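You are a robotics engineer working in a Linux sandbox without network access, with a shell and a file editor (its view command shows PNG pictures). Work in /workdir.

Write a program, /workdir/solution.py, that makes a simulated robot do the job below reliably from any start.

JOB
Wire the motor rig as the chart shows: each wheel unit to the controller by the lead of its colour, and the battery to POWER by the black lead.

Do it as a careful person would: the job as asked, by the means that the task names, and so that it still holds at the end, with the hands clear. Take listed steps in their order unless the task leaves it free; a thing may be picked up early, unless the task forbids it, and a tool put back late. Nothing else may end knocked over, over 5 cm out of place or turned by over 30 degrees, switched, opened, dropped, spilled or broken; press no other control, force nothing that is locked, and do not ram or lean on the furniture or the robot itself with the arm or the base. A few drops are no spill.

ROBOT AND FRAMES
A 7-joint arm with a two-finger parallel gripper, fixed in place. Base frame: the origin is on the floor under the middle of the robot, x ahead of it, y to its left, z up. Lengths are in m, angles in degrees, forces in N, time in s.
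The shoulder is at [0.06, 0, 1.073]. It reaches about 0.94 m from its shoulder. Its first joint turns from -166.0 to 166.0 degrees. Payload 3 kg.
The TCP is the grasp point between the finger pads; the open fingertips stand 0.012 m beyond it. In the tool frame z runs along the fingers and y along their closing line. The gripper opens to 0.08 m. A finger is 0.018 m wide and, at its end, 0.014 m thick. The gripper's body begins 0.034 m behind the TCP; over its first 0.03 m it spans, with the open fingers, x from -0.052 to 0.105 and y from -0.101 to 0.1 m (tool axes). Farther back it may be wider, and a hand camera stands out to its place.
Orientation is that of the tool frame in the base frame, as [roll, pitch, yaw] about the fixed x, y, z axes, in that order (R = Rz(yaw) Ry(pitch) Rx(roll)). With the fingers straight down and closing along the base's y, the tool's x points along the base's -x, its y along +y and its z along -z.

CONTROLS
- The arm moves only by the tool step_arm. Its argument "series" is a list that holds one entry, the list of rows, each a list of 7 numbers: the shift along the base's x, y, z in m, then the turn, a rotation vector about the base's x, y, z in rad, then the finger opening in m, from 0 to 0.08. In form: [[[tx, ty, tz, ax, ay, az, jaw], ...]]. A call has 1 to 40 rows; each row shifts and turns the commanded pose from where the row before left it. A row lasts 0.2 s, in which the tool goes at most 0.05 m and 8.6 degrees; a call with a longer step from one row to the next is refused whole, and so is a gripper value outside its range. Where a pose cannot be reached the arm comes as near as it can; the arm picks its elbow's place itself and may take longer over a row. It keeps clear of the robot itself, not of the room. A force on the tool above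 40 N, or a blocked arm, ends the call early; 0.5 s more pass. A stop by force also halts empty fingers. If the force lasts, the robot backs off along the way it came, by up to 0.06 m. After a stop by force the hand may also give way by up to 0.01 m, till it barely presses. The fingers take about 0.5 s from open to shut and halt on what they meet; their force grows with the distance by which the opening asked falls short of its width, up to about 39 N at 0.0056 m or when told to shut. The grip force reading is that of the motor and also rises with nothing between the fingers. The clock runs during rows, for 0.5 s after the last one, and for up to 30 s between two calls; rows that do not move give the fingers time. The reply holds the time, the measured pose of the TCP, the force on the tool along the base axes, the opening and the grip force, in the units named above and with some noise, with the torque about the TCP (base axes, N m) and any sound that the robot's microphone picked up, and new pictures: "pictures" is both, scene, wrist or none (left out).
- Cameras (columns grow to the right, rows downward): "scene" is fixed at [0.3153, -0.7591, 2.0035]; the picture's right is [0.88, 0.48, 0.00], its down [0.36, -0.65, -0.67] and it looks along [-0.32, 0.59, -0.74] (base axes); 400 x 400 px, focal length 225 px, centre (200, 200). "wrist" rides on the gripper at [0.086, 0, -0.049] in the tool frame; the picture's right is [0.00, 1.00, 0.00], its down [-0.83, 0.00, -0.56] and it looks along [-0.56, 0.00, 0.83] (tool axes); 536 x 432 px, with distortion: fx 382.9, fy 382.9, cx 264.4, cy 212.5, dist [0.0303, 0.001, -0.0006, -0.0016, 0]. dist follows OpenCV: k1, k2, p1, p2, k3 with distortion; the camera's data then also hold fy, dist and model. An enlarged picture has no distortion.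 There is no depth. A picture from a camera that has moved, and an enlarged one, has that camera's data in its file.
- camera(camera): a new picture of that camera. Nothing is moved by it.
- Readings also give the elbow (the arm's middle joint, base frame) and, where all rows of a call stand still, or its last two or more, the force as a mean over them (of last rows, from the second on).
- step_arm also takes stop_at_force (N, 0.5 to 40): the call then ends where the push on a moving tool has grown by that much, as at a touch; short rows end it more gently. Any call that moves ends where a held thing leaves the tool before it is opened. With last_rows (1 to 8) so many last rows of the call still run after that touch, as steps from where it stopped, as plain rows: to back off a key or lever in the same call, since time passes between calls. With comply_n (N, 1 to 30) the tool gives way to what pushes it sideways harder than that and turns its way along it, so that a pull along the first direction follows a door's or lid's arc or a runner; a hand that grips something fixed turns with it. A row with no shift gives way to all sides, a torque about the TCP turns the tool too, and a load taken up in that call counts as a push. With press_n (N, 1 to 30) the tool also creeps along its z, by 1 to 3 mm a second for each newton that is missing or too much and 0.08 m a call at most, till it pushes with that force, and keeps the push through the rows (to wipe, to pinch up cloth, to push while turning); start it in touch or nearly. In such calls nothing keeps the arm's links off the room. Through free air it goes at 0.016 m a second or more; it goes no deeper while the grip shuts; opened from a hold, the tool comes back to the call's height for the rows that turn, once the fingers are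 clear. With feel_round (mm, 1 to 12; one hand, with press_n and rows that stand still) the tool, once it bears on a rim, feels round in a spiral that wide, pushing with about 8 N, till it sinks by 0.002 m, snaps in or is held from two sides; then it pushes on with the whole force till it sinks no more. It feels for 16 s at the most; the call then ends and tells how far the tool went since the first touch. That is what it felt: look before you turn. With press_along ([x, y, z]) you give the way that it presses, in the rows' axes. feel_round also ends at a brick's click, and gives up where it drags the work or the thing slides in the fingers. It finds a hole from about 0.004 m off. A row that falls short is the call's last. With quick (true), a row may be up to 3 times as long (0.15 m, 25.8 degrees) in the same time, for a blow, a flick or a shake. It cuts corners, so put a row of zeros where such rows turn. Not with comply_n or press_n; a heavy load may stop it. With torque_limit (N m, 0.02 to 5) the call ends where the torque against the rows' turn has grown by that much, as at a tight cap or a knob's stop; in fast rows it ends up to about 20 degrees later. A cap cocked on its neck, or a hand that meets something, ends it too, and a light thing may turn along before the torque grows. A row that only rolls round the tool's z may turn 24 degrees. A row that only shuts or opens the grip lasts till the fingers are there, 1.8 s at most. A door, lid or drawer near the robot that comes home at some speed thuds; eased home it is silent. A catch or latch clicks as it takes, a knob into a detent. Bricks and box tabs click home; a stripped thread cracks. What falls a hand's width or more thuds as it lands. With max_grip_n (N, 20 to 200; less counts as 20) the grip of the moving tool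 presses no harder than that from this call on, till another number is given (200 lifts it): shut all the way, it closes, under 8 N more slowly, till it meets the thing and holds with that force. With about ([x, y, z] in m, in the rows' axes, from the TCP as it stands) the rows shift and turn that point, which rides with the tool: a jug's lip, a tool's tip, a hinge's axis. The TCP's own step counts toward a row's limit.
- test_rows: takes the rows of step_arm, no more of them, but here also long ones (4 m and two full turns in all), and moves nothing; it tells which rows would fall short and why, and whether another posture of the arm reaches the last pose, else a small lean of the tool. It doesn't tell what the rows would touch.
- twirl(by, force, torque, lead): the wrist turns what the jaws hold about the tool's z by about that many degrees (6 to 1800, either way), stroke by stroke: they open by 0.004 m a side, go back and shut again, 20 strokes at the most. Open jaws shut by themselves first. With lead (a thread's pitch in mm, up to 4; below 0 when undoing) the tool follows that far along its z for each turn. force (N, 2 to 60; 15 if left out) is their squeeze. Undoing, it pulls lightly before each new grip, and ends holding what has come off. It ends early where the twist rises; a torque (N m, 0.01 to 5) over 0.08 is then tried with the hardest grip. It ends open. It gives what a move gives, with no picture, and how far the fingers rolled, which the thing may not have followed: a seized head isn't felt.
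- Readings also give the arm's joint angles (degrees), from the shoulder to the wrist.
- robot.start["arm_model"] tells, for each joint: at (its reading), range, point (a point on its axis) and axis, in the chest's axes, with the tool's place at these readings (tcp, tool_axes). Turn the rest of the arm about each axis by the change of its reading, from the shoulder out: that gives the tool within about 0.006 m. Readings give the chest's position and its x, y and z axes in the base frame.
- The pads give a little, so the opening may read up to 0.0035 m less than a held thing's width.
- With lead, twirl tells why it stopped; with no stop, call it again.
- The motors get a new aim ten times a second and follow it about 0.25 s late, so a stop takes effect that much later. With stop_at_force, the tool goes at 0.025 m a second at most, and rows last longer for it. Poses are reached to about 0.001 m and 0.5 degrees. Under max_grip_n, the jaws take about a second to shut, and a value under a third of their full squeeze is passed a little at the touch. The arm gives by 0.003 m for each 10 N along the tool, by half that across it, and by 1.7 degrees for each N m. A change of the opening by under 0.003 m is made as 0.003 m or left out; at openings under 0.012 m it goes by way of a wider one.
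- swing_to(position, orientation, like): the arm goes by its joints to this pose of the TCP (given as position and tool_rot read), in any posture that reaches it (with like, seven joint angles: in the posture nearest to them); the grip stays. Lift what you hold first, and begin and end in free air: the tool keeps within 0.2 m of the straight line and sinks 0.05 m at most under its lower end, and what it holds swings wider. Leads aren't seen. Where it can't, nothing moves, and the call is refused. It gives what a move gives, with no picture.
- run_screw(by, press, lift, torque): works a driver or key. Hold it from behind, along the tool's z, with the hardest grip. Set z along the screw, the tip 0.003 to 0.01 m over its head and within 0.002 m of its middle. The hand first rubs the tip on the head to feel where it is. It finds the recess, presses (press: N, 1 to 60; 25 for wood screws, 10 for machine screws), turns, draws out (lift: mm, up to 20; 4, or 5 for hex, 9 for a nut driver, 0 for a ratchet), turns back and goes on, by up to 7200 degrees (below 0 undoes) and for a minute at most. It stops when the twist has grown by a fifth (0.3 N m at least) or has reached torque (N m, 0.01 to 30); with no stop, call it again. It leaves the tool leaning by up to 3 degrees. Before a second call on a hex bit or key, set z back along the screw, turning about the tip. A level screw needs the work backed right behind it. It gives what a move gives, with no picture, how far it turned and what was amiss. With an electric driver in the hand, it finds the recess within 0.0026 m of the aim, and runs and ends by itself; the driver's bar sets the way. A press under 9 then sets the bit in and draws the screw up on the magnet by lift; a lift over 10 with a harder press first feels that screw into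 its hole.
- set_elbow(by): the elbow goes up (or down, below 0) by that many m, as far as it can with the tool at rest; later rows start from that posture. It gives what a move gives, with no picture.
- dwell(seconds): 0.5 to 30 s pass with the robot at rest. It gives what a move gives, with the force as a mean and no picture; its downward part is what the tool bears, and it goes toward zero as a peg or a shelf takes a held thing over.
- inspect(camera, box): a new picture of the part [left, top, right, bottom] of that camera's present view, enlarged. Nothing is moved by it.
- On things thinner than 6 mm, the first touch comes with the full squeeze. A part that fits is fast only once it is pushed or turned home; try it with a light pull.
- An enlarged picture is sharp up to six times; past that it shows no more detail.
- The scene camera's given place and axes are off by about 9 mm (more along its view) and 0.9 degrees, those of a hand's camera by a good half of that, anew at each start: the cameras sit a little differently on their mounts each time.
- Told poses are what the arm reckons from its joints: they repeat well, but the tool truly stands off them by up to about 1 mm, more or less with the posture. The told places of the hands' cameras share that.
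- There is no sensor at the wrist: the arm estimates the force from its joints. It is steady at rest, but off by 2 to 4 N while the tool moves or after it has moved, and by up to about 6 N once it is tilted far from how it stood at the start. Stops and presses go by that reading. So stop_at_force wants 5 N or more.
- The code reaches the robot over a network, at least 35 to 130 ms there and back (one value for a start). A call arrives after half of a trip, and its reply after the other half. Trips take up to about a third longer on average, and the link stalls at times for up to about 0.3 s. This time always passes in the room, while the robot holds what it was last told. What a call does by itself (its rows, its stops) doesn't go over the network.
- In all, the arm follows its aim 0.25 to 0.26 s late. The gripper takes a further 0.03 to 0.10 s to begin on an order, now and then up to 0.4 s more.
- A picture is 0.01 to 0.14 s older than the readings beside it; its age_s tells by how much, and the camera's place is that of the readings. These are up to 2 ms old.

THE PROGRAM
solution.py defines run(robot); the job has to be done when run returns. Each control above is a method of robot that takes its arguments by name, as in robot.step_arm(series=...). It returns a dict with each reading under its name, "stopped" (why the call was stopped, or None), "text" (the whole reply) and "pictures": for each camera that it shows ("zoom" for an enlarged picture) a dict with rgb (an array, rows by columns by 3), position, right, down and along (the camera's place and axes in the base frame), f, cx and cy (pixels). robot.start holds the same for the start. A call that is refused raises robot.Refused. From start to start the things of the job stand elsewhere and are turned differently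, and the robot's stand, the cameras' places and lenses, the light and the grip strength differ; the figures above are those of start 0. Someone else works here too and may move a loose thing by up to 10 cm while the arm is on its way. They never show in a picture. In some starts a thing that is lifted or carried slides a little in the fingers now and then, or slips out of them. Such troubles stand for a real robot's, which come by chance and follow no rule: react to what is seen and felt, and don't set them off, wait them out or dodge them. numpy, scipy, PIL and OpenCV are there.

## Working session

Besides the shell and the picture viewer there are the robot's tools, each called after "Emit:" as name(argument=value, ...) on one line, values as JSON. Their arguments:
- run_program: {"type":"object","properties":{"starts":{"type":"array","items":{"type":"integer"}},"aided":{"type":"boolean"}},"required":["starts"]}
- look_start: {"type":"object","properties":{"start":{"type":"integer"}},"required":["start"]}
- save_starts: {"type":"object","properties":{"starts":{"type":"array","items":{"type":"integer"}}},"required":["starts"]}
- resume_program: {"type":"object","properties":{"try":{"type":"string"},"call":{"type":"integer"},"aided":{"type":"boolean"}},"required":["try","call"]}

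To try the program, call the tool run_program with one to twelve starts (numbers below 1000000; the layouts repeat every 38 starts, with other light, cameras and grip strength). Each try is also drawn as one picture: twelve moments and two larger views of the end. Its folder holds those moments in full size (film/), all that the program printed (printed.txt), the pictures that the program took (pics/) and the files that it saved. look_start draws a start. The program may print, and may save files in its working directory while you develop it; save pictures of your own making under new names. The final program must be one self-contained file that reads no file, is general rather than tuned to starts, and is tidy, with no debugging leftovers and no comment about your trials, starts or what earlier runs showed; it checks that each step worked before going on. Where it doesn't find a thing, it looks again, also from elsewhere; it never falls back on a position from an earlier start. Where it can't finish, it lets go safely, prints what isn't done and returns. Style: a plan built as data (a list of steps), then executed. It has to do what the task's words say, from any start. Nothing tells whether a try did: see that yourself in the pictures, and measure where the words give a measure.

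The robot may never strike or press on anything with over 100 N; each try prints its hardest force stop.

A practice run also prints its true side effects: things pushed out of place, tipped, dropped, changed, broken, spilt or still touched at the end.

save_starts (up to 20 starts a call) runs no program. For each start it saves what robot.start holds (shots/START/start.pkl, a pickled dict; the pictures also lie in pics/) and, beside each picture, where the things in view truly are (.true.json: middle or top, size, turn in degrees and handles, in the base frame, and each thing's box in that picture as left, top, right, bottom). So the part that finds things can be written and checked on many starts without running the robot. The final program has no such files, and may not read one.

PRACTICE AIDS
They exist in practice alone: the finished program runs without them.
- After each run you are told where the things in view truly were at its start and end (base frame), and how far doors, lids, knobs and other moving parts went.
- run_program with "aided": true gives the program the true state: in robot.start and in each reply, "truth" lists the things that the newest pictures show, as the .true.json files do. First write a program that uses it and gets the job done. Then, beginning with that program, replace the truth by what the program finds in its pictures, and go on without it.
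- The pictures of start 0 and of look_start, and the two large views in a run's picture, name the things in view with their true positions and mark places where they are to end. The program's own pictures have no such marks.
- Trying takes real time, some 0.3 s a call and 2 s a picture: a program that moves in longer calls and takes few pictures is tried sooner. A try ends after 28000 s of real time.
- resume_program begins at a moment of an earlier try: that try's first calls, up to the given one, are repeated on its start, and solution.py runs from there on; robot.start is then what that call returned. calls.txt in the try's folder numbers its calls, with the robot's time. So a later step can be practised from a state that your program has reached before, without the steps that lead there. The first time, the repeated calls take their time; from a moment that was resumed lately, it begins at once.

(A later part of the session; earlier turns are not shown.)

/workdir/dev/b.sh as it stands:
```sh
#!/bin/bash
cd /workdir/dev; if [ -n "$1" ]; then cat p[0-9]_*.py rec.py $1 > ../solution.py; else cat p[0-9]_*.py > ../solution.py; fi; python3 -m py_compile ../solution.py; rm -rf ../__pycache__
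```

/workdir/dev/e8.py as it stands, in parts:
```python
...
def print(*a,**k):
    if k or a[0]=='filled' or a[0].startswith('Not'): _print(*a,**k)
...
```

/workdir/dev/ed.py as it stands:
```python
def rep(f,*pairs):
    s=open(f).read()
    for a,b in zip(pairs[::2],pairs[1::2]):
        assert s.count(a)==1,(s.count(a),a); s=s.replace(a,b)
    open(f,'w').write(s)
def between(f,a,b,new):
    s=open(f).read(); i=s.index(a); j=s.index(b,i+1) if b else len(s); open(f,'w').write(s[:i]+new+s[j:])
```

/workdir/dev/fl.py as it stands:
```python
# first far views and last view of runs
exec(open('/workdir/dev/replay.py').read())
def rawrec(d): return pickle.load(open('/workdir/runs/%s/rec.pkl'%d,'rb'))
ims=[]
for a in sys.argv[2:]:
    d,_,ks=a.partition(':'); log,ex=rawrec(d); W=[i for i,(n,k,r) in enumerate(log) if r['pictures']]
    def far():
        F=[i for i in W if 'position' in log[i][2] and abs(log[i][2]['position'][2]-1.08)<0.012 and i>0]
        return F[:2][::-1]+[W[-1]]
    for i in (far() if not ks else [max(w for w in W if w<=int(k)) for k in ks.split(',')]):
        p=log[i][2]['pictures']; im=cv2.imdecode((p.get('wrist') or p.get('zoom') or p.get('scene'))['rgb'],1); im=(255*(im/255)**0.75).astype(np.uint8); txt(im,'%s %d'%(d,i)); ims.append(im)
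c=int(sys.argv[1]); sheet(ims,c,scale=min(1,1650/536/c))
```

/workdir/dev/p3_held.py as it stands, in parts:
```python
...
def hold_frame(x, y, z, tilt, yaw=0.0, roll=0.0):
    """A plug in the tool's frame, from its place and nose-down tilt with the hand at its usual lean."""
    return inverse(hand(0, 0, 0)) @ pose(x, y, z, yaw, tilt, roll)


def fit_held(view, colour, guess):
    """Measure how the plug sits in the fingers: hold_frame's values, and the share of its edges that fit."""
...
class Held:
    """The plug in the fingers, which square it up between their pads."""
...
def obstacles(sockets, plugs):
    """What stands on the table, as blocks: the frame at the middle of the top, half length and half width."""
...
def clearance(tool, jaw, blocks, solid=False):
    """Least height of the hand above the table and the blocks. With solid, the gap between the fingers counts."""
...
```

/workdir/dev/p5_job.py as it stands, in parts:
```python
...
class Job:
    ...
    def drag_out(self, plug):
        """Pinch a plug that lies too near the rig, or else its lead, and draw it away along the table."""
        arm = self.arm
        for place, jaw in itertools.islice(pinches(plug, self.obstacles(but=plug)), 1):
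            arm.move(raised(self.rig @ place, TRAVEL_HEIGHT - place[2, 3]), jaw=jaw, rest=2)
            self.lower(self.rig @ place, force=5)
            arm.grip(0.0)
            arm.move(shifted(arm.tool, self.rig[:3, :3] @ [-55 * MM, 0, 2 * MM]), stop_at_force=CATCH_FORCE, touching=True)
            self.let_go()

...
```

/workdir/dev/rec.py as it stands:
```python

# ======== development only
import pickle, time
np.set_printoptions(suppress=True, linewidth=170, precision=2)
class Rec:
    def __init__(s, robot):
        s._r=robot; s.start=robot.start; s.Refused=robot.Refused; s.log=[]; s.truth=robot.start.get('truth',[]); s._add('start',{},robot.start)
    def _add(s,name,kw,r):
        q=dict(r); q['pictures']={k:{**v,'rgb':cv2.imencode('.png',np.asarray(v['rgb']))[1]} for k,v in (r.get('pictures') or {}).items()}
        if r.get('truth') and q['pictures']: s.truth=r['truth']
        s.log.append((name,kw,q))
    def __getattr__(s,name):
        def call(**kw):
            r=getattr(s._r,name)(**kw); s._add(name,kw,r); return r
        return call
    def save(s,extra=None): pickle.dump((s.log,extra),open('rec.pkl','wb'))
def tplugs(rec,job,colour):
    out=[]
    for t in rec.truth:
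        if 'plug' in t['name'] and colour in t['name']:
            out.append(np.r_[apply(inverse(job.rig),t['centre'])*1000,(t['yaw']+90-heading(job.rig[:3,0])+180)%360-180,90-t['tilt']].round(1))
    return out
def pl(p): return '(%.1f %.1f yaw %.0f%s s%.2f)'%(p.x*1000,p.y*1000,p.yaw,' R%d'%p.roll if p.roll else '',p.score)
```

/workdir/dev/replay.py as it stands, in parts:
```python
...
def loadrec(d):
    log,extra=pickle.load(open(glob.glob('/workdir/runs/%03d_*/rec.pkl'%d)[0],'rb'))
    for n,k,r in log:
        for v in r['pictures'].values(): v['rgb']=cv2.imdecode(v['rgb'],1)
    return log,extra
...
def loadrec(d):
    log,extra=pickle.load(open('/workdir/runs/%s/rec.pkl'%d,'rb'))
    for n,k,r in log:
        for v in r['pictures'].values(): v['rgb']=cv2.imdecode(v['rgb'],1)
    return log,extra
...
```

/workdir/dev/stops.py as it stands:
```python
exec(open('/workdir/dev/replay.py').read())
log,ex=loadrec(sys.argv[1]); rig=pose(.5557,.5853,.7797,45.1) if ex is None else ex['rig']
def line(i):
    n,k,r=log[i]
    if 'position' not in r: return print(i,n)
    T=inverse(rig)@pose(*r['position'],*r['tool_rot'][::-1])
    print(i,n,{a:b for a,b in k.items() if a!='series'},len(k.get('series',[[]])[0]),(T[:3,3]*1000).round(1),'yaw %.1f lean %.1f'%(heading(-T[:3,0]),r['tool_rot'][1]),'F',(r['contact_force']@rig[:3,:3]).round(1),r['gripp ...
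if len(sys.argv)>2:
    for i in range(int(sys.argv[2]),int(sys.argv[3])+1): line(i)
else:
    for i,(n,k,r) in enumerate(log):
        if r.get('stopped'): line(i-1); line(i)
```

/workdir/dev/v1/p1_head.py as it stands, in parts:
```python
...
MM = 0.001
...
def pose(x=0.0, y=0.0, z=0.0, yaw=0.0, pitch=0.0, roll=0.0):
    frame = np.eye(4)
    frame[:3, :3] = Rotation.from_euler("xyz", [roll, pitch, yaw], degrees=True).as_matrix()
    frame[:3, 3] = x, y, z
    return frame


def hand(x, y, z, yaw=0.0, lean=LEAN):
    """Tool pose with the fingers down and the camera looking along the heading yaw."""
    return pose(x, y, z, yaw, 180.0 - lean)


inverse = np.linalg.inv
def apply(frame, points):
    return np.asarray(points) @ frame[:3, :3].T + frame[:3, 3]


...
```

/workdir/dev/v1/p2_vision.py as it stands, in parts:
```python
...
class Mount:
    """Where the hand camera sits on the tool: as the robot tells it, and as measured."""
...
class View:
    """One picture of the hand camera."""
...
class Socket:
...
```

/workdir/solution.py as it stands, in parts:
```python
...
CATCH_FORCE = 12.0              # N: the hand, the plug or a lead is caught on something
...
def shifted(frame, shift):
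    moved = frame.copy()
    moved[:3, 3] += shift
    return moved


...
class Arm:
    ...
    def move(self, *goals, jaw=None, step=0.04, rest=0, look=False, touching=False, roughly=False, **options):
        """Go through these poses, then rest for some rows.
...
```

View /workdir/pics/m.png

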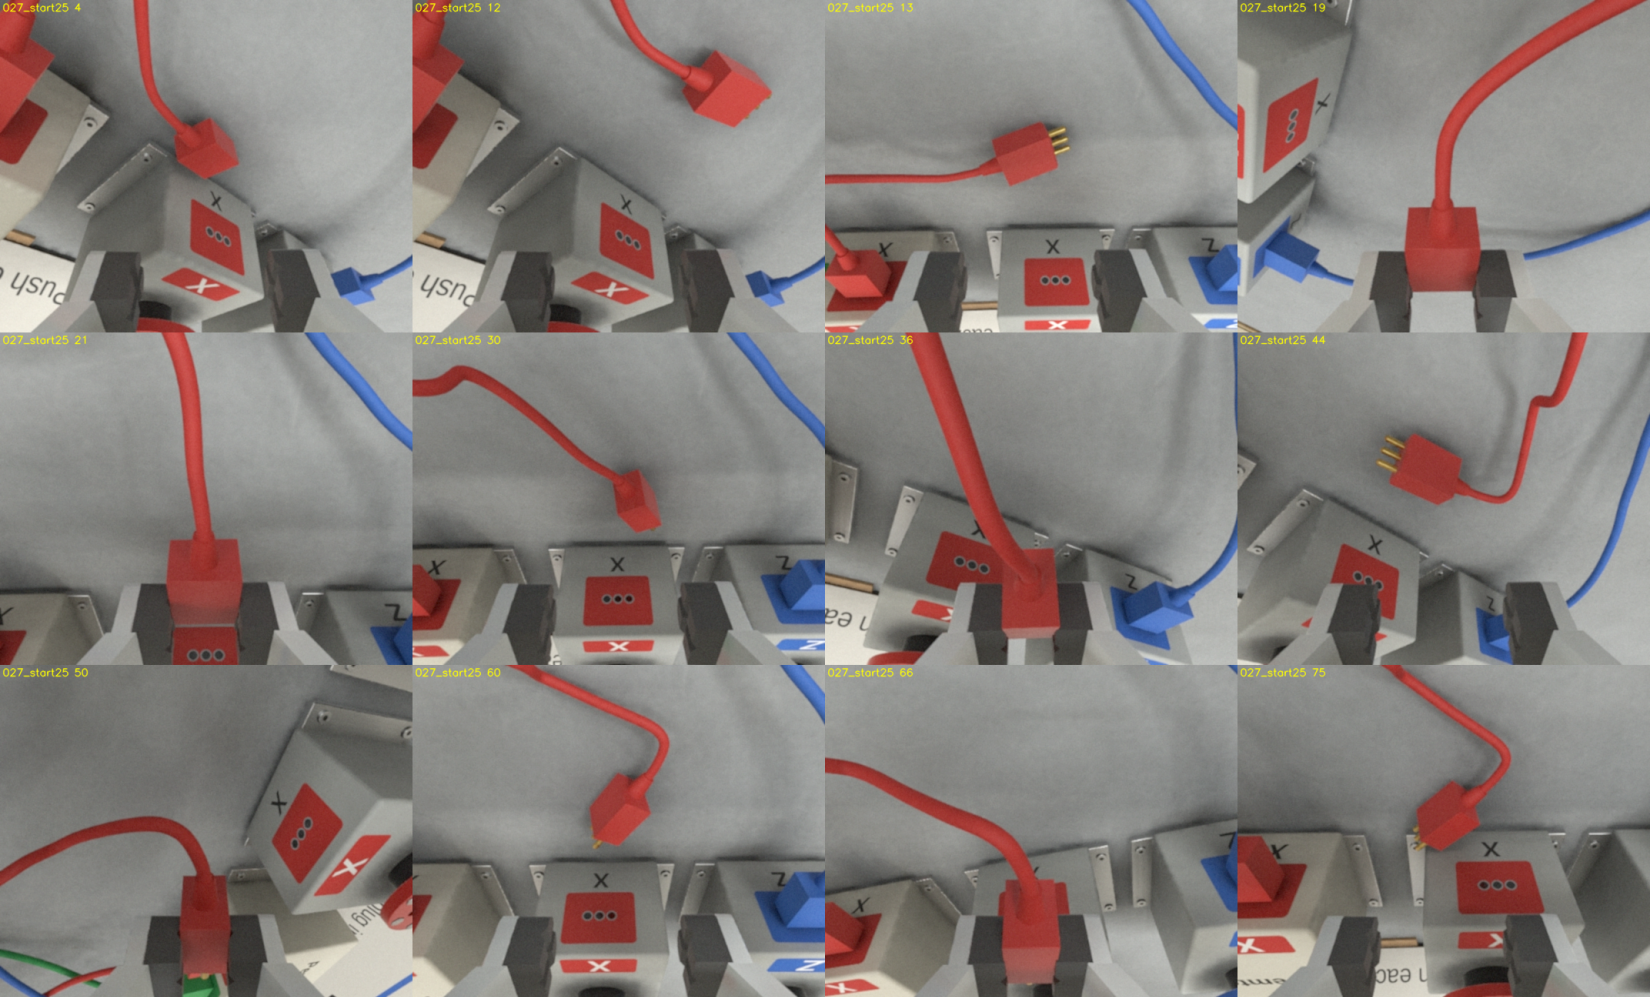

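```bash
cd /workdir/dev; cat replay.py | head -40; cat > t14.py <<'E'
exec(open('/workdir/dev/replay.py').read())
log,ex=loadrec('027_start25')
m=Mount(); m.told,m.error=ex['mount']
v=View(log[22][2]['pictures']['zoom'],m,0.019)
vals,share=fit_held(v,'red',np.array([-.00541,0,-.01575,-8.18,0,0])); print(vals*[1e3,1e3,1e3,1,1,1],share)
T=pose(*log[21][2]['position'],*log[21][2]['tool_rot'][::-1])
for t in log[21][2]['truth']:
    if 'red motor plug' in t['name']: print(t['centre'],t['yaw'],t['tilt'],apply(hand(0,0,0)@inverse(T),t['centre'])*1000,log[21][2]['tool_rot'])
S=[Socket(*s) for s in ex['ys']]; s=S[1]
for z in (-9,-11,-13,-15,-17):
    row=[]
    for tilt in range(-25,30,5):
        h=Held(s,hold_frame(0.002,0,z*MM,tilt),None)
        home=pose(.0075,s.y)@inverse(h.tip); row.append(round(1000*clearance(home,.019,obstacles(S,[]))))
    print(z,row)
E
python3 t14.py; python3 stops.py 027_start25 13 30 | cut -c1-150
```

```text
import pickle,sys,glob
exec(''.join(open('/workdir/dev/'+f).read() for f in sorted(f.split('/')[-1] for f in glob.glob('/workdir/dev/p[0-9]_*.py')))+open('/workdir/dev/rec.py').read())
def loadrec(d):
    log,extra=pickle.load(open(glob.glob('/workdir/runs/%03d_*/rec.pkl'%d)[0],'rb'))
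    for n,k,r in log:
        for v in r['pictures'].values(): v['rgb']=cv2.imdecode(v['rgb'],1)
    return log,extra
class Play:
    def __init__(s,log): s.log=log; s.i=0; s.start=log[0][2]; s.Refused=KeyError
    def __getattr__(s,n):
        def call(**kw):
            s.i+=1; return s.log[s.i][2]
        return call
def loadrec(d):
    log,extra=pickle.load(open('/workdir/runs/%s/rec.pkl'%d,'rb'))
    for n,k,r in log:
        for v in r['pictures'].values(): v['rgb']=cv2.imdecode(v['rgb'],1)
    return log,extra
def draw(im,edges,col=(255,255,0)):
    for e in edges:
        if np.abs(e).max()<3000: cv2.line(im,tuple((e[0]*16).round().astype(int)),tuple((e[1]*16).round().astype(int)),col,1,cv2.LINE_AA,4)
def sheet(ims,cols,out='/workdir/pics/m.png',scale=1):
    h=max(i.shape[0] for i in ims); w=max(i.shape[1] for i in ims); W=np.zeros((h*((len(ims)+cols-1)//cols),w*cols,3),np.uint8)
    for k,i in enumerate(ims): W[k//cols*h:k//cols*h+i.shape[0],k%cols*w:k%cols*w+i.shape[1]]=i
    if scale!=1: W=cv2.resize(W,None,fx=scale,fy=scale,interpolation=cv2.INTER_AREA)
    cv2.imwrite(out,W[...,::-1])
def txt(im,s,y=14): cv2.putText(im,s,(3,y),0,0.45,(255,255,0),1,cv2.LINE_AA)
[ -3.89  -0.7  -11.74  -3.78   0.08  -0.06] 1.0
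[0.316, 0.52, 0.791] -44.0 83 [ -4.03   0.53 -11.1 ] [-179.8, 1.7, -135.0]
[0.427, 0.483, 0.78] -45.0 90 [  49.4  -104.08  -14.79] [-179.8, 1.7, -135.0]
-9 [-10, 3, 12, 16, 19, 24, 28, 34, 33, 25, 15]
-11 [-8, -7, 6, 18, 21, 26, 30, 36, 35, 27, 17]
-13 [-6, -5, 8, 20, 23, 28, 32, 38, 37, 28, 19]
-15 [-4, -3, -2, 22, 25, 30, 34, 40, 39, 30, 20]
-17 [-3, -1, 0, 24, 27, 32, 36, 42, 41, 32, 22]
13 step_arm {'pictures': 'wrist'} 8 [-81.1 161.4  41.5] yaw -0.1 lean 9.9 F [-1.6  0.   0.7] 0.0409 556.5  
14 step_arm {} 15 [-76.3 165.9  41.8] yaw 116.8 lean 1.7 F [0.4 0.6 2.4] 0.029 564.0  
15 step_arm {'stop_at_force': 12.0} 2 [-76.7 165.9  -1.7] yaw 116.8 lean 1.7 F [-0.4  0.5  0.8] 0.029 566.3  
16 step_arm {'stop_at_force': 7} 8 [-76.5 165.3 -19.9] yaw 116.7 lean 1.7 F [1.  0.6 2.1] 0.029 568.5  
17 step_arm {} 2 [-76.5 165.6 -18.7] yaw 116.7 lean 1.7 F [-0.3 -0.8  5.6] 0.0191 569.6  
18 step_arm {'stop_at_force': 12.0} 2 [-77.1 165.8  40.9] yaw 116.7 lean 1.7 F [-0.5  0.4  1.2] 0.0191 572.6  
19 step_arm {'pictures': 'wrist'} 2 [-77.  165.9  40.7] yaw 116.7 lean 1.7 F [-0.5  0.4  1.3] 0.0191 573.6  
20 step_arm {'stop_at_force': 12.0} 16 [-59.9 176.3  21.7] yaw 0.0 lean 1.7 F [-0.4  0.1  3. ] 0.0191 578.2  
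21 step_arm {'pictures': 'wrist'} 2 [-59.9 176.2  21.9] yaw 0.0 lean 1.7 F [-0.3  0.1  3. ] 0.0191 579.1  
22 inspect
23 step_arm {'stop_at_force': 12.0} 1 [-60.3 176.5  41.3] yaw 0.0 lean 1.6 F [-0.1 -0.4  1. ] 0.0191 581.2  
24 step_arm {'stop_at_force': 12.0} 2 [-50.4 176.   42. ] yaw 0.0 lean 10.1 F [-1.3 -0.5  0.4] 0.0191 582.5  
25 step_arm {'stop_at_force': 12.0} 2 [-50.3 176.7  -3.2] yaw 0.1 lean 10.0 F [-0.6 -1.   2.1] 0.0191 584.9  
26 step_arm {'stop_at_force': 6} 8 [-50.  176.5 -20.6] yaw 0.1 lean 10.0 F [-1.1 -0.3  3.9] 0.0191 587.0  
27 step_arm {} 2 [-50.  176.5 -21.8] yaw 0.1 lean 10.0 F [-1.3  0.6  1.4] 0.0271 588.2  
28 step_arm {'stop_at_force': 7} 2 [-50.4 176.1  51.3] yaw 0.1 lean 10.0 F [-0.3  1.   0.4] 0.027 591.7  
29 step_arm {'pictures': 'wrist'} 3 [-50.1 176.7  83.8] yaw 0.1 lean 10.0 F [ 1.2 -0.6 -0.8] 0.04 592.9  
30 step_arm {'pictures': 'wrist'} 4 [-64.6 175.8  41.6] yaw 0.1 lean 10.0 F [-1.4 -0.4  0.7] 0.04 594.4  
```

```bash
cd /workdir/dev; python3 - <<'E'
from ed import *
rep('p5_job.py','''            arm.move(shifted(arm.tool, self.rig[:3, :3] @ [-55 * MM, 0, 2 * MM]), stop_at_force=CATCH_FORCE, touching=True)
''','''            away = shifted(arm.tool, self.rig[:3, :3] @ [-90 * MM, 0, 2 * MM])
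            arm.move(away, stop_at_force=CATCH_FORCE, touching=True)
''')
E
bash b.sh e5.py; grep -c "def pinches" ../solution.py
```

```text
1
```

Emit:
run_program(starts=[63,101,139,58,59,60,61,62,64,65,66,67], aided=true)

```text
start 63: the program ran to its end; ended at 629 s after 289 calls; force stops 1, the hardest at 40 N; side effects: none; picture: runs/028_start63/film.png
truly, at the start (base frame, m): red motor lead middle [0.305, 0.265, 0.743]; red motor plug middle [0.373, 0.381, 0.747], turned -51.0 degrees; red motor plug middle [0.433, 0.301, 0.747], turned -53.0 degrees; green motor lead middle [0.285, 0.277, 0.744]; green motor plug middle [0.332, 0.402, 0.747], turned -43.0 degrees; green motor plug middle [0.405, 0.334, 0.747], turned -50.0 degrees; blue motor lead middle [0.144, 0.473, 0.743]; blue motor plug middle [0.232, 0.574, 0.747], turned -63.0 degrees; blue motor plug middle [0.277, 0.485, 0.747], turned -63.0 degrees; black power lead middle [0.409, 0.085, 0.741]; black power plug middle [0.392, 0.217, 0.747], turned -15.0 degrees; black power plug middle [0.489, 0.192, 0.747], turned -15.0 degrees
truly, at the end (base frame, m): red motor lead middle [0.36, 0.412, 0.762]; red motor plug middle [0.352, 0.558, 0.78], turned -45.0 degrees; red motor plug middle [0.427, 0.483, 0.78], turned -45.0 degrees; green motor lead middle [0.433, 0.328, 0.759]; green motor plug middle [0.46, 0.45, 0.78], turned -45.0 degrees; green motor plug middle [0.6, 0.31, 0.78], turned -45.0 degrees; blue motor lead middle [0.317, 0.454, 0.76]; blue motor plug middle [0.282, 0.628, 0.78], turned -45.0 degrees; blue motor plug middle [0.492, 0.418, 0.78], turned -45.0 degrees; black power lead middle [0.52, 0.23, 0.758]; black power plug middle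 [0.525, 0.385, 0.78], turned -45.0 degrees; black power plug middle [0.678, 0.233, 0.78], turned -45.0 degrees
filled 8 5:elbow 30:aside 151:search2 157:plug has to be turned fi 164:elbow 191:in row 1: the held thing left the tool;  193:POP 231:not every plug is home 242:no loose red plug is to  246:search3 255:plug has slid too far in | 0.2 0.5 0.2 0.2 0.5 0.2 0.5 0.5

start 101: the program ran to its end; ended at 489 s after 226 calls; force stops 0; side effects: none; picture: runs/028_start101/film.png
truly, at the start (base frame, m): red motor lead middle [0.305, 0.265, 0.743]; red motor plug middle [0.373, 0.381, 0.747], turned -51.0 degrees; red motor plug middle [0.433, 0.301, 0.747], turned -53.0 degrees; green motor lead middle [0.285, 0.277, 0.744]; green motor plug middle [0.332, 0.402, 0.747], turned -43.0 degrees; green motor plug middle [0.405, 0.334, 0.747], turned -50.0 degrees; blue motor lead middle [0.144, 0.473, 0.743]; blue motor plug middle [0.232, 0.574, 0.747], turned -63.0 degrees; blue motor plug middle [0.277, 0.485, 0.747], turned -63.0 degrees; black power lead middle [0.409, 0.085, 0.741]; black power plug middle [0.392, 0.217, 0.747], turned -15.0 degrees
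truly, at the end (base frame, m): red motor lead middle [0.358, 0.411, 0.762]; red motor plug middle [0.352, 0.557, 0.78], turned -43.0 degrees; red motor plug middle [0.427, 0.483, 0.78], turned -45.0 degrees; green motor lead middle [0.431, 0.334, 0.759]; green motor plug middle [0.46, 0.45, 0.78], turned -45.0 degrees; green motor plug middle [0.6, 0.31, 0.78], turned -45.0 degrees; blue motor lead middle [0.317, 0.453, 0.76]; blue motor plug middle [0.282, 0.628, 0.78], turned -45.0 degrees; blue motor plug middle [0.492, 0.418, 0.78], turned -45.0 degrees; black power lead middle [0.52, 0.23, 0.757]; black power plug middle [0.525, 0.385, 0.78], turned -45.0 degrees; black power plug middle [0.678, 0.233, 0.78], turned -45.0 degrees
filled 8 30:aside 152:search2 158:plug has to be turned fi 165:elbow 192:fingers missed plug 198:fingers missed plug | 0.0 0.8 0.2 0.5 0.5 -0.2 0.5 0.8

start 139: the program ran to its end; ended at 449 s after 212 calls; force stops 0; side effects: none; picture: runs/028_start139/film.png
truly, at the start (base frame, m): red motor lead middle [0.306, 0.264, 0.743]; red motor plug middle [0.373, 0.381, 0.747], turned -51.0 degrees; red motor plug middle [0.433, 0.301, 0.747], turned -53.0 degrees; green motor lead middle [0.285, 0.277, 0.744]; green motor plug middle [0.332, 0.402, 0.747], turned -43.0 degrees; green motor plug middle [0.405, 0.334, 0.747], turned -50.0 degrees; blue motor lead middle [0.144, 0.473, 0.743]; blue motor plug middle [0.232, 0.574, 0.747], turned -63.0 degrees; blue motor plug middle [0.278, 0.485, 0.747], turned -63.0 degrees; black power lead middle [0.409, 0.084, 0.741]; black power plug middle [0.392, 0.217, 0.747], turned -15.0 degrees; black power plug middle [0.489, 0.191, 0.747], turned -15.0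 degrees
truly, at the end (base frame, m): red motor lead middle [0.358, 0.41, 0.768]; red motor plug middle [0.352, 0.556, 0.78], turned -42.0 degrees; red motor plug middle [0.427, 0.483, 0.78], turned -45.0 degrees; green motor lead middle [0.437, 0.336, 0.765]; green motor plug middle [0.46, 0.45, 0.78], turned -45.0 degrees; green motor plug middle [0.6, 0.31, 0.78], turned 135.0 degrees; blue motor lead middle [0.317, 0.453, 0.762]; blue motor plug middle [0.282, 0.628, 0.78], turned -45.0 degrees; blue motor plug middle [0.492, 0.418, 0.78], turned -45.0 degrees; black power lead middle [0.52, 0.229, 0.757]; black power plug middle [0.525, 0.385, 0.78], turned -45.0 degrees; black power plug middle [0.678, 0.232, 0.78], turned -45.0 degrees
filled 8 29:aside 149:search2 176:plug has to be freed fro 177:in row 1: the force on the tool changed  185:search2 | 2.8 1.8 0.8 0.5 0.2 0.5 0.5 0.8

start 58: the program ran to its end; ended at 371 s after 181 calls; force stops 0; side effects: none; picture: runs/028_start58/film.png
truly, at the start (base frame, m): red motor lead middle [0.339, 0.233, 0.744]; red motor plug middle [0.467, 0.27, 0.747], turned -52.0 degrees; green motor lead middle [0.441, 0.23, 0.743]; green motor plug middle [0.515, 0.342, 0.747], turned -55.0 degrees; green motor plug middle [0.571, 0.259, 0.747], turned -55.0 degrees; blue motor lead middle [0.181, 0.396, 0.743]; black power lead middle [0.443, 0.079, 0.742]; black power plug middle [0.546, 0.164, 0.747], turned -72.0 degrees; black power plug middle [0.576, 0.069, 0.747], turned -72.0 degrees
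truly, at the end (base frame, m): red motor lead middle [0.335, 0.404, 0.758]; red motor plug middle [0.388, 0.522, 0.78], turned -45.0 degrees; red motor plug middle [0.463, 0.447, 0.78], turned -45.0 degrees; green motor lead middle [0.481, 0.265, 0.758]; green motor plug middle [0.495, 0.415, 0.78], turned -45.0 degrees; green motor plug middle [0.635, 0.275, 0.78], turned -45.0 degrees; blue motor lead middle [0.352, 0.417, 0.763]; blue motor plug middle [0.317, 0.593, 0.78], turned -45.0 degrees; blue motor plug middle [0.528, 0.382, 0.78], turned -45.0 degrees; black power lead middle [0.554, 0.194, 0.759]; black power plug middle [0.561, 0.35, 0.78], turned -45.0 degrees; black power plug middle [0.713, 0.197, 0.78], turned -45.0 degrees
filled 8 | 0.8 0.2 0.5 0.0 1.0 0.2 0.5 -0.2

start 59: the program ran to its end; ended at 371 s after 183 calls; force stops 0; side effects: none; picture: runs/028_start59/film.png
truly, at the start (base frame, m): red motor lead middle [0.355, 0.378, 0.743]; green motor lead middle [0.461, 0.268, 0.743]; blue motor lead middle [0.222, 0.51, 0.743]; black power lead middle [0.49, 0.143, 0.743]; black power plug middle [0.599, 0.221, 0.747], turned -32.0 degrees
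truly, at the end (base frame, m): red motor lead middle [0.379, 0.431, 0.757]; red motor plug middle [0.423, 0.558, 0.78], turned -45.0 degrees; red motor plug middle [0.498, 0.483, 0.78], turned -45.0 degrees; green motor lead middle [0.519, 0.298, 0.758]; green motor plug middle [0.531, 0.45, 0.78], turned -45.0 degrees; green motor plug middle [0.671, 0.31, 0.78], turned -45.0 degrees; blue motor lead middle [0.388, 0.451, 0.764]; blue motor plug middle [0.352, 0.628, 0.78], turned -45.0 degrees; blue motor plug middle [0.563, 0.418, 0.78], turned -45.0 degrees; black power lead middle [0.592, 0.228, 0.758]; black power plug middle [0.596, 0.385, 0.78], turned -45.0 degrees; black power plug middle [0.748, 0.233, 0.779], turned -45.0 degrees
filled 8 | 0.2 0.5 0.5 0.5 0.2 0.0 0.0 1.2

start 60: the program ran to its end; ended at 379 s after 181 calls; force stops 0; side effects: none; picture: runs/028_start60/film.png
truly, at the start (base frame, m): red motor lead middle [0.241, 0.336, 0.743]; red motor plug middle [0.355, 0.404, 0.747], turned -81.0 degrees; red motor plug middle [0.371, 0.306, 0.747], turned -82.0 degrees; green motor lead middle [0.369, 0.266, 0.743]; green motor plug middle [0.429, 0.366, 0.747], turned -44.0 degrees; green motor plug middle [0.501, 0.297, 0.747], turned -44.0 degrees; blue motor lead middle [0.047, 0.553, 0.743]; black power lead middle [0.377, 0.145, 0.742]; black power plug middle [0.476, 0.236, 0.747], turned -69.0 degrees; black power plug middle [0.511, 0.142, 0.747], turned -69.0 degrees; wiring chart middle [0.559, 0.658, 0.873], turned -42.0 degrees
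truly, at the end (base frame, m): red motor lead middle [0.265, 0.474, 0.758]; red motor plug middle [0.317, 0.593, 0.78], turned -45.0 degrees; red motor plug middle [0.392, 0.518, 0.78], turned -45.0 degrees; green motor lead middle [0.404, 0.356, 0.758]; green motor plug middle [0.424, 0.486, 0.78], turned -45.0 degrees; green motor plug middle [0.564, 0.346, 0.78], turned -45.0 degrees; blue motor lead middle [0.281, 0.488, 0.762]; blue motor plug middle [0.246, 0.664, 0.78], turned -45.0 degrees; blue motor plug middle [0.457, 0.453, 0.78], turned -45.0 degrees; black power lead middle [0.484, 0.265, 0.759]; black power plug middle [0.49, 0.421, 0.78], turned -45.0 degrees; black power plug middle [0.642, 0.268, 0.78], turned -45.0 degrees
filled 8 | 0.5 1.0 0.8 0.2 1.0 0.8 -0.8 1.5

start 61: the program ran to its end; ended at 383 s after 184 calls; force stops 0; side effects: none; picture: runs/028_start61/film.png
truly, at the start (base frame, m): red motor lead middle [0.236, 0.344, 0.743]; red motor plug middle [0.33, 0.44, 0.747], turned -23.0 degrees; green motor lead middle [0.337, 0.286, 0.745]; green motor plug middle [0.374, 0.41, 0.747], turned -34.0 degrees; green motor plug middle [0.456, 0.354, 0.747], turned -49.0 degrees; blue motor lead middle [0.033, 0.517, 0.743]; black power lead middle [0.359, 0.296, 0.743]; black power plug middle [0.427, 0.408, 0.747], turned -51.0 degrees; black power plug middle [0.489, 0.33, 0.747], turned -49.0 degrees
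truly, at the end (base frame, m): red motor lead middle [0.232, 0.506, 0.757]; red motor plug middle [0.282, 0.628, 0.78], turned -45.0 degrees; red motor plug middle [0.356, 0.553, 0.78], turned -45.0 degrees; green motor lead middle [0.376, 0.37, 0.758]; green motor plug middle [0.389, 0.521, 0.78], turned -45.0 degrees; green motor plug middle [0.529, 0.381, 0.78], turned -45.0 degrees; blue motor lead middle [0.245, 0.523, 0.764]; blue motor plug middle [0.211, 0.699, 0.78], turned -45.0 degrees; blue motor plug middle [0.422, 0.488, 0.78], turned -45.0 degrees; black power lead middle [0.451, 0.298, 0.758]; black power plug middle [0.454, 0.456, 0.78], turned -45.0 degrees; black power plug middle [0.607, 0.303, 0.78], turned -45.0 degrees
filled 8 | 0.0 0.8 0.5 0.0 0.2 1.0 -0.5 0.8

start 62: the program ran to its end; ended at 364 s after 182 calls; force stops 0; side effects: none; picture: runs/028_start62/film.png
truly, at the start (base frame, m): red motor lead middle [0.271, 0.513, 0.743]; red motor plug middle [0.356, 0.616, 0.747], turned -62.0 degrees; red motor plug middle [0.404, 0.528, 0.747], turned -62.0 degrees; green motor lead middle [0.374, 0.329, 0.743]; green motor plug middle [0.379, 0.463, 0.747], turned -22.0 degrees; green motor plug middle [0.469, 0.422, 0.747], turned -24.0 degrees; blue motor lead middle [0.156, 0.576, 0.743]; black power lead middle [0.451, 0.24, 0.743]; black power plug middle [0.491, 0.368, 0.747], turned -35.0 degrees; black power plug middle [0.567, 0.304, 0.747], turned -42.0 degrees
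truly, at the end (base frame, m): red motor lead middle [0.308, 0.572, 0.757]; red motor plug middle [0.352, 0.699, 0.78], turned -45.0 degrees; red motor plug middle [0.427, 0.624, 0.78], turned -45.0 degrees; green motor lead middle [0.449, 0.438, 0.76]; green motor plug middle [0.46, 0.591, 0.78], turned -45.0 degrees; green motor plug middle [0.6, 0.451, 0.78], turned -45.0 degrees; blue motor lead middle [0.317, 0.593, 0.763]; blue motor plug middle [0.282, 0.77, 0.78], turned -45.0 degrees; blue motor plug middle [0.492, 0.559, 0.78], turned -45.0 degrees; black power lead middle [0.522, 0.369, 0.758]; black power plug middle [0.525, 0.527, 0.78], turned -45.0 degrees; black power plug middle [0.678, 0.374, 0.78], turned -45.0 degrees
filled 8 | 0.8 1.0 0.8 0.8 1.0 0.5 0.0 1.2

start 64: the program ran to its end; ended at 358 s after 182 calls; force stops 0; side effects: none; picture: runs/028_start64/film.png
truly, at the start (base frame, m): red motor lead middle [0.273, 0.405, 0.743]; red motor plug middle [0.405, 0.383, 0.747], turned -78.0 degrees; green motor lead middle [0.463, 0.279, 0.744]; green motor plug middle [0.49, 0.41, 0.747], turned -33.0 degrees; green motor plug middle [0.573, 0.354, 0.747], turned -33.0 degrees; blue motor lead middle [0.193, 0.505, 0.743]; black power lead middle [0.489, 0.16, 0.743]; black power plug middle [0.495, 0.294, 0.747], turned -27.0 degrees; black power plug middle [0.586, 0.252, 0.747], turned -25.0 degrees
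truly, at the end (base frame, m): red motor lead middle [0.343, 0.466, 0.757]; red motor plug middle [0.388, 0.593, 0.78], turned -45.0 degrees; red motor plug middle [0.463, 0.518, 0.78], turned -45.0 degrees; green motor lead middle [0.484, 0.333, 0.758]; green motor plug middle [0.495, 0.485, 0.78], turned -45.0 degrees; green motor plug middle [0.635, 0.345, 0.78], turned -45.0 degrees; blue motor lead middle [0.352, 0.487, 0.764]; blue motor plug middle [0.317, 0.664, 0.78], turned -45.0 degrees; blue motor plug middle [0.528, 0.453, 0.78], turned -45.0 degrees; black power lead middle [0.557, 0.263, 0.758]; black power plug middle [0.561, 0.421, 0.78], turned -45.0 degrees; black power plug middle [0.713, 0.268, 0.78], turned -45.0 degrees
filled 8 | 0.5 0.8 0.5 0.8 0.2 0.2 0.5 0.2

start 65: the program ran to its end; ended at 405 s after 195 calls; force stops 0; side effects: none; picture: runs/028_start65/film.png
truly, at the start (base frame, m): red motor lead middle [0.308, 0.384, 0.743]; red motor plug middle [0.372, 0.501, 0.747], turned -51.0 degrees; red motor plug middle [0.436, 0.424, 0.747], turned -51.0 degrees; green motor lead middle [0.343, 0.346, 0.744]; green motor plug middle [0.399, 0.467, 0.747], turned -47.0 degrees; green motor plug middle [0.468, 0.394, 0.747], turned -47.0 degrees; blue motor lead middle [0.08, 0.488, 0.741]; black power lead middle [0.404, 0.191, 0.742]; black power plug middle [0.454, 0.315, 0.747], turned -44.0 degrees; black power plug middle [0.526, 0.246, 0.747], turned -44.0 degrees; wiring chart middle [0.549, 0.774, 0.873], turned -43.0 degrees
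truly, at the end (base frame, m): red motor lead middle [0.284, 0.529, 0.758]; red motor plug middle [0.317, 0.664, 0.78], turned -45.0 degrees; red motor plug middle [0.392, 0.589, 0.78], turned -45.0 degrees; green motor lead middle [0.397, 0.433, 0.76]; green motor plug middle [0.425, 0.556, 0.78], turned -45.0 degrees; green motor plug middle [0.565, 0.416, 0.78], turned -45.0 degrees; blue motor lead middle [0.283, 0.557, 0.763]; blue motor plug middle [0.246, 0.734, 0.78], turned -45.0 degrees; blue motor plug middle [0.457, 0.524, 0.78], turned -45.0 degrees; black power lead middle [0.484, 0.335, 0.759]; black power plug middle [0.49, 0.491, 0.78], turned -45.0 degrees; black power plug middle [0.643, 0.338, 0.78], turned -45.0 degrees
filled 8 77:plug has to be freed fro | 0.0 0.5 0.0 1.0 0.2 0.2 0.2 0.8

start 66: the program ran to its end; ended at 389 s after 183 calls; force stops 0; side effects: none; picture: runs/028_start66/film.png
truly, at the start (base frame, m): red motor lead middle [0.426, 0.468, 0.743]; red motor plug middle [0.476, 0.592, 0.747], turned -44.0 degrees; red motor plug middle [0.548, 0.522, 0.747], turned -44.0 degrees; green motor lead middle [0.528, 0.356, 0.743]; green motor plug middle [0.596, 0.471, 0.747], turned -52.0 degrees; green motor plug middle [0.657, 0.391, 0.747], turned -52.0 degrees; blue motor lead middle [0.31, 0.531, 0.743]; blue motor plug middle [0.286, 0.662, 0.747], turned -12.0 degrees; blue motor plug middle [0.384, 0.642, 0.747], turned -12.0 degrees; black power lead middle [0.516, 0.178, 0.74]; black power plug middle [0.507, 0.311, 0.747], turned -18.0 degrees; black power plug middle [0.602, 0.28, 0.747], turned -18.0 degrees
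truly, at the end (base frame, m): red motor lead middle [0.414, 0.537, 0.758]; red motor plug middle [0.458, 0.664, 0.78], turned -45.0 degrees; red motor plug middle [0.533, 0.589, 0.78], turned -45.0 degrees; green motor lead middle [0.552, 0.406, 0.758]; green motor plug middle [0.566, 0.556, 0.78], turned -45.0 degrees; green motor plug middle [0.706, 0.416, 0.78], turned -45.0 degrees; blue motor lead middle [0.423, 0.558, 0.764]; blue motor plug middle [0.388, 0.734, 0.78], turned -45.0 degrees; blue motor plug middle [0.598, 0.524, 0.78], turned -45.0 degrees; black power lead middle [0.627, 0.334, 0.759]; black power plug middle [0.631, 0.491, 0.78], turned -45.0 degrees; black power plug middle [0.784, 0.339, 0.78], turned -45.0 degrees
filled 8 157:search2 | 0.8 0.0 0.5 0.0 0.2 0.0 -0.5 0.8

start 67: the program ran to its end; ended at 407 s after 197 calls; force stops 0; side effects: none; picture: runs/028_start67/film.png
truly, at the start (base frame, m): red motor lead middle [0.398, 0.385, 0.743]; red motor plug middle [0.455, 0.506, 0.747], turned -47.0 degrees; red motor plug middle [0.523, 0.432, 0.747], turned -47.0 degrees; green motor lead middle [0.526, 0.307, 0.743]; green motor plug middle [0.597, 0.418, 0.747], turned -52.0 degrees; green motor plug middle [0.658, 0.339, 0.747], turned -53.0 degrees; blue motor lead middle [0.236, 0.591, 0.743]; blue motor plug middle [0.344, 0.67, 0.747], turned -76.0 degrees; blue motor plug middle [0.368, 0.573, 0.747], turned -76.0 degrees; black power lead middle [0.538, 0.184, 0.742]; black power plug middle [0.575, 0.315, 0.747], turned -36.0 degrees
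truly, at the end (base frame, m): red motor lead middle [0.446, 0.505, 0.757]; red motor plug middle [0.494, 0.628, 0.78], turned -45.0 degrees; red motor plug middle [0.569, 0.553, 0.78], turned -45.0 degrees; green motor lead middle [0.588, 0.371, 0.758]; green motor plug middle [0.601, 0.521, 0.78], turned -45.0 degrees; green motor plug middle [0.741, 0.381, 0.78], turned -45.0 degrees; blue motor lead middle [0.458, 0.522, 0.763]; blue motor plug middle [0.423, 0.699, 0.779], turned -45.0 degrees; blue motor plug middle [0.634, 0.488, 0.78], turned -45.0 degrees; black power lead middle [0.663, 0.298, 0.759]; black power plug middle [0.667, 0.456, 0.78], turned -45.0 degrees; black power plug middle [0.819, 0.303, 0.78], turned -45.0 degrees
filled 8 50:aside 183:feel | 0.2 0.5 0.2 0.5 0.5 1.2 0.2 0.8
```

```bash
cd /workdir/dev; cp v1/solution.py ../solution.py; grep -vE "^\[[0-9]+\]       " ../runs/028_start139/log.txt | cut -c1-150; python3 fl.py 3 028_start139:2,3,149,171,176,212
```

```text
[8] rig [484.41 444.2  779.8 ] 45.03 mount [-5.1   3.15  4.6   0.31  0.21 -0.08] 
 red(-137.1 -65.0 yaw -6 s0.95)(-123.3 34.2 yaw -3 s0.86) green(-137.0 78.2 yaw -1 s0.94)(-134.0 -22.2 yaw -3 s0.91) blue(-117.0 175.1 yaw -16 s0.94)(
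[8] CONNECT blue lead to the wheel unit 0
[9]   saw blue (-86.4 269.8 yaw -18 s0.95) [-86.5 270.3 -33.1 -18.    0. ] [-117.   174.8  -33.   -18.     0. ]
[15]   picked 0.019 45.2 [  1.52   0.   -11.24   0.12   0.     0.  ] cover False False
[18]   hold [  1.46   0.05 -11.34   0.1   -0.     0.15] err [-0.4  -0.09  0.31] 0.1 yaw -0.0
[29] ASIDE blue lead to the controller 0
[30]   saw blue (-117.4 175.1 yaw -18 s0.95) [-13.  273.1  -0.1  -0.    0. ] [-117.   174.8  -33.   -18.     0. ]
[36]   picked 0.019 45.1 [  1.95   0.   -10.93   0.02   0.     0.  ] cover False False
[36]   LAY DOWN
[41] CONNECT red lead to the wheel unit 0
[42]   saw red (-123.4 34.2 yaw -6 s0.95) [-123.4   34.1  -32.8   -6.     0. ] [-137.6  -64.9  -32.7   -8.     0. ]
[48]   picked 0.019 44.9 [  1.98   0.   -10.27   0.11   0.     0.  ] cover False False
[51]   hold [ 1.8   0.   -9.99  0.24  0.   -0.03] err [-0.62  0.23 -0.37] 0.2 yaw -0.0
[62] CONNECT green lead to the controller 0
[63]   saw green (-137.4 77.9 yaw 2 s0.96) [-137.6   78.   -32.9    2.     0. ] [-134.1  -21.7  -32.8   -5.     0. ]
[69]   picked 0.019 44.6 [  1.38   0.   -10.62  -0.4    0.     0.  ] cover False False
[72]   hold [  1.76   0.04 -10.58  -0.33  -0.06  -0.24] err [-0.43 -0.05 -0.81] 0.2 yaw -0.0
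[83] CONNECT red lead to the controller 0
[84]   saw red (-137.1 -69.3 yaw -35 s0.96) [-137.7  -69.1  -32.7  -35.     0. ]
[90]   picked 0.019 45.4 [  1.99   0.   -10.07  -0.07   0.     0.  ] cover False False
[93]   hold [ 1.91  0.07 -9.98 -3.49 -0.01  0.25] err [-0.56  0.64 -0.42] 0.3 yaw -0.0
[104] CONNECT black lead to the controller 0
[105]   saw black (-225.9 -94.6 yaw 30 s0.93) [-226.1  -95.2  -32.7   30.     0. ] [-175.9 -182.2  -32.6   30.     0. ]
[111]   picked 0.013 45.4 [  1.65   0.   -10.    -0.03   0.     0.  ] cover False False
[114]   hold [ 1.66  0.06 -9.51  0.46 -0.02  0.24] err [-0.24  0.61 -0.17] 0.3 yaw -0.0
[125] CONNECT black lead to the battery 0
[126]   saw black (-167.7 -186.3 yaw -25 s0.93) [-13.2 -70.6   0.3  -0.    0. ] [-167.4 -186.5  -32.6  -26.     0. ]
[132]   picked 0.013 45.1 [  1.89   0.   -10.89   0.12   0.     0.  ] cover False False
[135]   hold [  2.48   0.08 -10.39  -0.02  -0.03   0.12] err [-0.19  0.39 -0.39] -0.1 yaw -0.0
[147] CONNECT green lead to the wheel unit 0
[148]   saw green (-100.7 8.0 yaw -65 s0.92) [-13.1  21.4   0.2  -0.    0. ] [-100.8    8.7  -32.8  117.     1. ]
[149]   saw green (-100.5 8.5 yaw -64 s0.93) [-13.1  21.4   0.2  -0.    0. ] [-100.8    8.7  -32.8  117.     1. ]
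[155]   picked 0.019 44.3 [  2.02   0.   -10.79  -0.16   0.     0.  ] cover False False
[158]   hold [ 1.44  0.01 -9.89 -0.42 -0.   -0.62] err [-0.57  0.07 -0.15] -0.1 yaw 180.0
[169] CONNECT blue lead to the controller 0
[170]   saw blue (-88.1 127.3 yaw -2 s0.85) [-88.  127.4 -32.9  -2.    0. ]
[176]   picked 0.02 44.5 [  0.61   0.   -12.18   0.4    0.     0.  ] cover True True
[176]   TROUBLE in connect the plug has to be freed from another lead first
[176] CONNECT blue lead to the controller 1
[176]   LAY DOWN
[177]   TROUBLE in move the arm was stopped in row 1: the force on the tool changed by as much as was asked; the commanded pose now lies on the row's 
[178]     STOP stopped in row 1: the force on the tool changed by as much as was asked; the commanded pose now lies on the row's line, as far along as
[179]     STOP stopped in row 1: the force on the tool changed by as much as was asked; the commanded pose now lies on the row's line, as far along as
[180]     heard thud
[184]   saw blue (-82.3 108.9 yaw -18 s0.83) [-82.4 109.1 -32.9 -18.    0. ]
[185]   saw blue (-82.5 108.6 yaw -19 s0.82) [-82.4 109.1 -32.9 -18.    0. ]
[191]   picked 0.0192 45.2 [  2.1    0.   -10.61   0.32   0.     0.  ] cover False False
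[194]   hold [  1.97   0.16 -10.38  -1.47  -0.04   0.44] err [ 0.38  0.62 -0.14] 0.0 yaw -1.0
```

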